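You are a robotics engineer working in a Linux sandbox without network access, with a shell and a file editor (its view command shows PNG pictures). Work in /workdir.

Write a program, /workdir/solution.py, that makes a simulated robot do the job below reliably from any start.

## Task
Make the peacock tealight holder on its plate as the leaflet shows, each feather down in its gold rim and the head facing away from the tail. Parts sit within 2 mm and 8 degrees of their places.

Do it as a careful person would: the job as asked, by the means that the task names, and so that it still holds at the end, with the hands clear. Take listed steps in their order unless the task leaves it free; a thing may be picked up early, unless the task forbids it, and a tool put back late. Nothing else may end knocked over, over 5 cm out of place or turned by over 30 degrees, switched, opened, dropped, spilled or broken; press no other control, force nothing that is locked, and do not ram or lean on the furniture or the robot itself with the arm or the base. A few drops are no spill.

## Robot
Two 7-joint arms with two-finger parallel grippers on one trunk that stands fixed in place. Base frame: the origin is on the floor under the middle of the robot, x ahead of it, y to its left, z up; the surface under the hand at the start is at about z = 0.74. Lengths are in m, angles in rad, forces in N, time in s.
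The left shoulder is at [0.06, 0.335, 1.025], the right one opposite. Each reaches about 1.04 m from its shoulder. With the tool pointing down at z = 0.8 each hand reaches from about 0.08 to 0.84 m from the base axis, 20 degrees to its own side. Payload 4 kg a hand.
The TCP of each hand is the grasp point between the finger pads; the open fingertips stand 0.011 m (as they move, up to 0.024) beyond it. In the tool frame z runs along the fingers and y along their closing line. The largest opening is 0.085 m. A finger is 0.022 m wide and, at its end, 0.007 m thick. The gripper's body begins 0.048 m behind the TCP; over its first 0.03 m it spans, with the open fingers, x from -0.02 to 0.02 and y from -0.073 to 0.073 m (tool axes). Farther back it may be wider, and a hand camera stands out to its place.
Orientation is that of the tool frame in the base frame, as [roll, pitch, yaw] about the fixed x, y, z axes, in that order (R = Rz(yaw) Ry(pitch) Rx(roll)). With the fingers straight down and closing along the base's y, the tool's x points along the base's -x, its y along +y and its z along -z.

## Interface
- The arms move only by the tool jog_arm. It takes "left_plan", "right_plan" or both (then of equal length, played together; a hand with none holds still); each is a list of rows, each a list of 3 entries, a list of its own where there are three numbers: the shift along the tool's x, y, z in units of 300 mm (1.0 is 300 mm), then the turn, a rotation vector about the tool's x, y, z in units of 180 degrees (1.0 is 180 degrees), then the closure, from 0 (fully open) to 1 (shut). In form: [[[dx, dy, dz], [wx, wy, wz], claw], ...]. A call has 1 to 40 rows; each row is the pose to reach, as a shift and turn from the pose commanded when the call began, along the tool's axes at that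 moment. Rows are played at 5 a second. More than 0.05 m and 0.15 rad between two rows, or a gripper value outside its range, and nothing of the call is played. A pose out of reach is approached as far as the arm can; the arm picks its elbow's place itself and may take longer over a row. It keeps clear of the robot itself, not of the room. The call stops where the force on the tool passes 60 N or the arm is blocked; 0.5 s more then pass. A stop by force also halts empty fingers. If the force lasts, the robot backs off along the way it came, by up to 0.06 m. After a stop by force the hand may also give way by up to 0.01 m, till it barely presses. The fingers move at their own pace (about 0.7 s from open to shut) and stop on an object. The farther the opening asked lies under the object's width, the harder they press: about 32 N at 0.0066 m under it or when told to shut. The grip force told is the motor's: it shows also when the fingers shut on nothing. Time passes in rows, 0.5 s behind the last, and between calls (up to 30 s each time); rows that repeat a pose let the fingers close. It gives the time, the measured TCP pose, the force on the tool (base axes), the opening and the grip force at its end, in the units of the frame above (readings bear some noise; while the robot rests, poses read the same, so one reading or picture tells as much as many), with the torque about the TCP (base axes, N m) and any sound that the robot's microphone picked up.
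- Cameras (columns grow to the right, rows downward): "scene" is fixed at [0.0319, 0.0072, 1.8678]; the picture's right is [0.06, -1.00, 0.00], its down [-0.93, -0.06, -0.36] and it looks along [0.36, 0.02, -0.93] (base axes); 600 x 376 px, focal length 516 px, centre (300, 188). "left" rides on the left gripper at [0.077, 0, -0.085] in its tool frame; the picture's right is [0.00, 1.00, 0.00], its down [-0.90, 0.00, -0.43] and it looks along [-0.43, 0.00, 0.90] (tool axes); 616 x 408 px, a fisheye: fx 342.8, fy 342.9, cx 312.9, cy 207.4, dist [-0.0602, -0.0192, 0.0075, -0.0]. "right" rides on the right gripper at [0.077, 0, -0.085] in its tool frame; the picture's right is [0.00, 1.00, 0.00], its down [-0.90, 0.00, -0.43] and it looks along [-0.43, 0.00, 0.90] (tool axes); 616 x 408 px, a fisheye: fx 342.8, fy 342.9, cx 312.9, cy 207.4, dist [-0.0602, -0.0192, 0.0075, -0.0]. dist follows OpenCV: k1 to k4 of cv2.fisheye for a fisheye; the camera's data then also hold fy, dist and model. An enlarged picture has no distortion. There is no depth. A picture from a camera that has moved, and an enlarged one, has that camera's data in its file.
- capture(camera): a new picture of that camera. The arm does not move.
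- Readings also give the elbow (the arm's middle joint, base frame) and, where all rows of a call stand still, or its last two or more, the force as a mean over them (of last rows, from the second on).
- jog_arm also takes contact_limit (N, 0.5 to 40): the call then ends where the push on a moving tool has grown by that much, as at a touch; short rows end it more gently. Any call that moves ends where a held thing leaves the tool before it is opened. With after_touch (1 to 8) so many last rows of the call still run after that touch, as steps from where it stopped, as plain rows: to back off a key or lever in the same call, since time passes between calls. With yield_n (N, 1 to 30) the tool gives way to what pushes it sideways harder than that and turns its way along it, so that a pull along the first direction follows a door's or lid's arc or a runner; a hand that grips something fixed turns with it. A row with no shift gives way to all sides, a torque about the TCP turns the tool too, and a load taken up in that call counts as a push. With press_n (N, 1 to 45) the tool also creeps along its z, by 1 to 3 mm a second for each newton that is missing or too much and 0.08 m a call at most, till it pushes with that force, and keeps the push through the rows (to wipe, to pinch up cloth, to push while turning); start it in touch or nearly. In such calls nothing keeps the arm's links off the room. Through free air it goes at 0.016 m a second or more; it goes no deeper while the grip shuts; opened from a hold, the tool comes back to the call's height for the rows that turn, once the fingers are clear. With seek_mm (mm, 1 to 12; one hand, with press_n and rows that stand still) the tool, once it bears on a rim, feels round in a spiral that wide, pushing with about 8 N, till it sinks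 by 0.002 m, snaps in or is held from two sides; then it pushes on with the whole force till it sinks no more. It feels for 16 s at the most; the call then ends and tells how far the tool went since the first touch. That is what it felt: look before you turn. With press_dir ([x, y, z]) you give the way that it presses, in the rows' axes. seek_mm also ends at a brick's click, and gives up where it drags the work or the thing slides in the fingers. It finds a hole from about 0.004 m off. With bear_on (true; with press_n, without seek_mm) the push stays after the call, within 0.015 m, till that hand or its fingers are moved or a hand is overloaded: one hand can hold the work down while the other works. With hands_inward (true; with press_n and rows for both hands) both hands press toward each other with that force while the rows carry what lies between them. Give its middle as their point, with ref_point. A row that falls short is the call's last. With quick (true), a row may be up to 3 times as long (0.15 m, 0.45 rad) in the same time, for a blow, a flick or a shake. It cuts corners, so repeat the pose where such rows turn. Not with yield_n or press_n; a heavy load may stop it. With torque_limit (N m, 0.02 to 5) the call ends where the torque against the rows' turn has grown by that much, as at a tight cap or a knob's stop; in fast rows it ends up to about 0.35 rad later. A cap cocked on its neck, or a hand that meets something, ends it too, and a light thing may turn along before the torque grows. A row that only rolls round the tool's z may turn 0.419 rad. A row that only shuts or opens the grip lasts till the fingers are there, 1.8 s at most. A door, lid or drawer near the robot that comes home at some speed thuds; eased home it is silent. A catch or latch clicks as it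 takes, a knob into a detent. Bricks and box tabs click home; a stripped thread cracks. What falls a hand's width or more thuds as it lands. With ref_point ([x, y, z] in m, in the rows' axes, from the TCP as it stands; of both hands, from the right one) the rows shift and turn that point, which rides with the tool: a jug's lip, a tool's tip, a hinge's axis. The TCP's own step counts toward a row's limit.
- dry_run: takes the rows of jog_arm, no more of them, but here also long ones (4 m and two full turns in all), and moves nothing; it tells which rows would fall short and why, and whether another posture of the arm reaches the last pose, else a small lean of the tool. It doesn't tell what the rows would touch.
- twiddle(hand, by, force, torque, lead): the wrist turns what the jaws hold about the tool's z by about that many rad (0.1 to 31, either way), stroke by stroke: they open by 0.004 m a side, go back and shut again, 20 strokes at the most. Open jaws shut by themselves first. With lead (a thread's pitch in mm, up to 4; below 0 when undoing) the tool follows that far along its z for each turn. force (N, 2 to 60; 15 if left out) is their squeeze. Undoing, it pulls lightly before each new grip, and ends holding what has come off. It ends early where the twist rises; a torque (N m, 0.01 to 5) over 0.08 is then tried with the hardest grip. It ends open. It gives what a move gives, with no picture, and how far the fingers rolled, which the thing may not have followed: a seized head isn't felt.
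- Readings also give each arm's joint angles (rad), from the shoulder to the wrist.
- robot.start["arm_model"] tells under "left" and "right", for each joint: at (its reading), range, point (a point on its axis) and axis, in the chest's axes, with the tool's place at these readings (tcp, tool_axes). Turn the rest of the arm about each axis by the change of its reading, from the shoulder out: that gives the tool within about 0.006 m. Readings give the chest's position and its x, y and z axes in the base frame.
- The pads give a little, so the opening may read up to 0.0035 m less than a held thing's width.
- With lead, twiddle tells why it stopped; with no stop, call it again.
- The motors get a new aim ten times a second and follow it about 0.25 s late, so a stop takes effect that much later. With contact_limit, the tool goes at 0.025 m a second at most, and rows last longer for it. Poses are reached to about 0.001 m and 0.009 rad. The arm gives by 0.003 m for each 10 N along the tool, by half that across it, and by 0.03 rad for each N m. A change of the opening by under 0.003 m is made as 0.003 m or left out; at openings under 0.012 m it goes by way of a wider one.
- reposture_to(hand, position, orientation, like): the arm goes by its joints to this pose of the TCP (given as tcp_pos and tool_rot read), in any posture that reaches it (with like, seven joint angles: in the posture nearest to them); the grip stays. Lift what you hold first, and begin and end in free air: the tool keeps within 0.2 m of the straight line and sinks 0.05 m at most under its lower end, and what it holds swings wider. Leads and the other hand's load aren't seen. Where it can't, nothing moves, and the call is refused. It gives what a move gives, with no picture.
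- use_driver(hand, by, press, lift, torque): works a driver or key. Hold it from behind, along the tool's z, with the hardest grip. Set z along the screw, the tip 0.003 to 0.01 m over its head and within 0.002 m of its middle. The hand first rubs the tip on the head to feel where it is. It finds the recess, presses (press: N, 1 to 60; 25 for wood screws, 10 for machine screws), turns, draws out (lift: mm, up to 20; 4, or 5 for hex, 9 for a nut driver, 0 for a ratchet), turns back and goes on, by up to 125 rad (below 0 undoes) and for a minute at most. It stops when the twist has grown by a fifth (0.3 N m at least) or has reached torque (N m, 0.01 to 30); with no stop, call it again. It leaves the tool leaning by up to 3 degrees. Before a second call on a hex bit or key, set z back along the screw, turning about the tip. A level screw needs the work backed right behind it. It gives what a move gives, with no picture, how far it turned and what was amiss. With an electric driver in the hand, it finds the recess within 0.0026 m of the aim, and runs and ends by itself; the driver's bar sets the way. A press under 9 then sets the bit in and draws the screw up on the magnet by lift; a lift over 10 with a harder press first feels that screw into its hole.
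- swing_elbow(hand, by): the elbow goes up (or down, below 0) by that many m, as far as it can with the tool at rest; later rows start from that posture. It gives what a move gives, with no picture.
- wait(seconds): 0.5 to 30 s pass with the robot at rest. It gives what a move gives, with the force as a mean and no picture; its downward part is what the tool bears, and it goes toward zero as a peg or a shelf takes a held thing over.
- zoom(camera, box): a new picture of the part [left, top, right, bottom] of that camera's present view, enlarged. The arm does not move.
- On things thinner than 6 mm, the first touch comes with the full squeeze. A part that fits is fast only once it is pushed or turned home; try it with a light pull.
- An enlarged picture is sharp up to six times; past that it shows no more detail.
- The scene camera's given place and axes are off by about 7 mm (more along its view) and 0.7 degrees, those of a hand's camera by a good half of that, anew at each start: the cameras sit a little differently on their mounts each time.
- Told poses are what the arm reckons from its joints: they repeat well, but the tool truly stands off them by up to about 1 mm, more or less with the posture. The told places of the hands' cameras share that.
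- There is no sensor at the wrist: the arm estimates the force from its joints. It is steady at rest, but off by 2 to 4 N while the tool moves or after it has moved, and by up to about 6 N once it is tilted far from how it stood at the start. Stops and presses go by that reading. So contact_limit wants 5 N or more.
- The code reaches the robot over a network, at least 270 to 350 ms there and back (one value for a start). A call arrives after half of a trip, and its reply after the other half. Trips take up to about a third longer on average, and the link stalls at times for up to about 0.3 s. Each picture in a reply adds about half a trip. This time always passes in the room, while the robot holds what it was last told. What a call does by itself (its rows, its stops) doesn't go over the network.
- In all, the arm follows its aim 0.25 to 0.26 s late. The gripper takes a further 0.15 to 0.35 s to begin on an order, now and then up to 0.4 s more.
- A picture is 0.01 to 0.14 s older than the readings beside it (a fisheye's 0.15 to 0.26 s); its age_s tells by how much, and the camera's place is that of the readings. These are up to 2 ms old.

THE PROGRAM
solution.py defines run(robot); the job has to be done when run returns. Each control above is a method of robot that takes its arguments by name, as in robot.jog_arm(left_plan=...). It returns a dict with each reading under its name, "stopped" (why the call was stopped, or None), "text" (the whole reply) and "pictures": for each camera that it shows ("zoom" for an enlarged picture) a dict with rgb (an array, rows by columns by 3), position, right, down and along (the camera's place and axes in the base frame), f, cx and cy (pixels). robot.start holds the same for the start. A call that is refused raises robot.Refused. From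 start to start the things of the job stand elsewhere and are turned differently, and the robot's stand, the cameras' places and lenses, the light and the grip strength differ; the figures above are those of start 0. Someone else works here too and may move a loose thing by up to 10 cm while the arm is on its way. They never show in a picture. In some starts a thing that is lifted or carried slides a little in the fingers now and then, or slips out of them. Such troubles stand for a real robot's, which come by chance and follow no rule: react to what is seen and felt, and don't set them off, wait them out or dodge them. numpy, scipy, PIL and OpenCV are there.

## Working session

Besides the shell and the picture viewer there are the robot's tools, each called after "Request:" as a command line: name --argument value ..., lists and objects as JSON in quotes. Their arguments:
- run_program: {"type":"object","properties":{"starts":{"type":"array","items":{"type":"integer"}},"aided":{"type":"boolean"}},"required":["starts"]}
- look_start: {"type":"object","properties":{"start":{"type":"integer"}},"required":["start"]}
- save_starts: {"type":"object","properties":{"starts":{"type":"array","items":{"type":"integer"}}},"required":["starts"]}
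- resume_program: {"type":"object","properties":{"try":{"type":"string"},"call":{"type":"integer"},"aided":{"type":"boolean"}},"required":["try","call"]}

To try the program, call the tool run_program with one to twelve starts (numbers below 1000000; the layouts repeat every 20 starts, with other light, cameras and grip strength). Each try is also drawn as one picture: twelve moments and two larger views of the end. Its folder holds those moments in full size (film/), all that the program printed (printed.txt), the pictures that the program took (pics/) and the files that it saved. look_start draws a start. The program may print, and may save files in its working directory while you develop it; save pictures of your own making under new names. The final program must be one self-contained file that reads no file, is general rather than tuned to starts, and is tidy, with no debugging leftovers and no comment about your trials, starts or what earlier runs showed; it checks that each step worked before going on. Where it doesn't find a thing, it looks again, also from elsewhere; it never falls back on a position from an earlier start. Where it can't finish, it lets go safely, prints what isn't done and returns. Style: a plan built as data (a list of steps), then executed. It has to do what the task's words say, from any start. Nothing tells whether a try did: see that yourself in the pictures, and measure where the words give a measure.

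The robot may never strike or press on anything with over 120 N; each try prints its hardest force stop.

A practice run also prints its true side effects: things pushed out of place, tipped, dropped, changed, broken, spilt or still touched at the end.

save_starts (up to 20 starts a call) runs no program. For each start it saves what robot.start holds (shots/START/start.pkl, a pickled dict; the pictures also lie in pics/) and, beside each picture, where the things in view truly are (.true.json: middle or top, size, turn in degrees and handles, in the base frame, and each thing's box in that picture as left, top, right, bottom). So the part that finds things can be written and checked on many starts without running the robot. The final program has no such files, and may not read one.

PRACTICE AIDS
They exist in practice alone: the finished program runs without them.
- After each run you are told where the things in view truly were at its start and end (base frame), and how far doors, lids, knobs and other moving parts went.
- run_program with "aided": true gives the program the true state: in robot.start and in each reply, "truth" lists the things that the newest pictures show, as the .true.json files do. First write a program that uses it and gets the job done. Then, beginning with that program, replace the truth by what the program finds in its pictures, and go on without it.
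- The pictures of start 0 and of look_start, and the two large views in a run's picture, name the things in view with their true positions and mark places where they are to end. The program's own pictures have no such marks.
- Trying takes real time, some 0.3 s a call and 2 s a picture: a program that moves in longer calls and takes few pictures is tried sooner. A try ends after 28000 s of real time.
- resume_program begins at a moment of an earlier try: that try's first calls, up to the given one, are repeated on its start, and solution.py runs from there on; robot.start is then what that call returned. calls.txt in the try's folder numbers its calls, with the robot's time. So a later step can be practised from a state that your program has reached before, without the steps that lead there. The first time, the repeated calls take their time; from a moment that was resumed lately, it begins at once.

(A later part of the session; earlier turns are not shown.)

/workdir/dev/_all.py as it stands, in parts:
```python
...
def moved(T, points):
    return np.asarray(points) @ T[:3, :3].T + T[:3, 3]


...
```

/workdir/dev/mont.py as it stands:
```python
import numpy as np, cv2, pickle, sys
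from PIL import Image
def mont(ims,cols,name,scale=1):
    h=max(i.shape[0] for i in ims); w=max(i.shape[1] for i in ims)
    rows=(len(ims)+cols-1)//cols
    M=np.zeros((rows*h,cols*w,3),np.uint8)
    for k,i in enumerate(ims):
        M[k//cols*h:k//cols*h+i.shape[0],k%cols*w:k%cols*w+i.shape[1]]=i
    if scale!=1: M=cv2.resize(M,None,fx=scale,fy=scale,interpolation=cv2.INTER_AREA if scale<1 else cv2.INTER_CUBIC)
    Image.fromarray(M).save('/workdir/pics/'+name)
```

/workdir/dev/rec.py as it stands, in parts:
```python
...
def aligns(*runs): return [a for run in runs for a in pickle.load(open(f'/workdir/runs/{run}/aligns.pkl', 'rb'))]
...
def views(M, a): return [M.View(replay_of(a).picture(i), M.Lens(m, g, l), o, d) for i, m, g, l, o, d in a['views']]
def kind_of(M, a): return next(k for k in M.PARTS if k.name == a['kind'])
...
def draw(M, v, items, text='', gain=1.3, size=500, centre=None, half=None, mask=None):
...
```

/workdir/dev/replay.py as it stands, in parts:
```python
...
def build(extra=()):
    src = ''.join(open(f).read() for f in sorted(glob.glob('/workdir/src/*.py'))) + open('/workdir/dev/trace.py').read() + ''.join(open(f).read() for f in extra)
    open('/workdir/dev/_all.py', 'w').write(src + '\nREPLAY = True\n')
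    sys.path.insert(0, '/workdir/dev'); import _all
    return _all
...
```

```bash
cd /workdir/dev && cat > t30.py <<'E'
from rec import *
from mont import mont
M=build()
A=[a for a in aligns('013_start0','013_start1','013_start5','013_start11') if a['who'][0]=='measure_load' and a['kind'] in('candle cup',)]
print(len(A))
ims=[]
for a in A[:20]:
    v=views(M,a)[0]; k=kind_of(M,a)
    ims.append(draw(M,v,[],f"{a['run'][4:]} {a['call']} {a['support']:.2f}",size=380,centre=M.moved(a['pose'],k.middle),half=0.036))
mont(ims,5,'m.png')
E
python t30.py
```

```text
21
```

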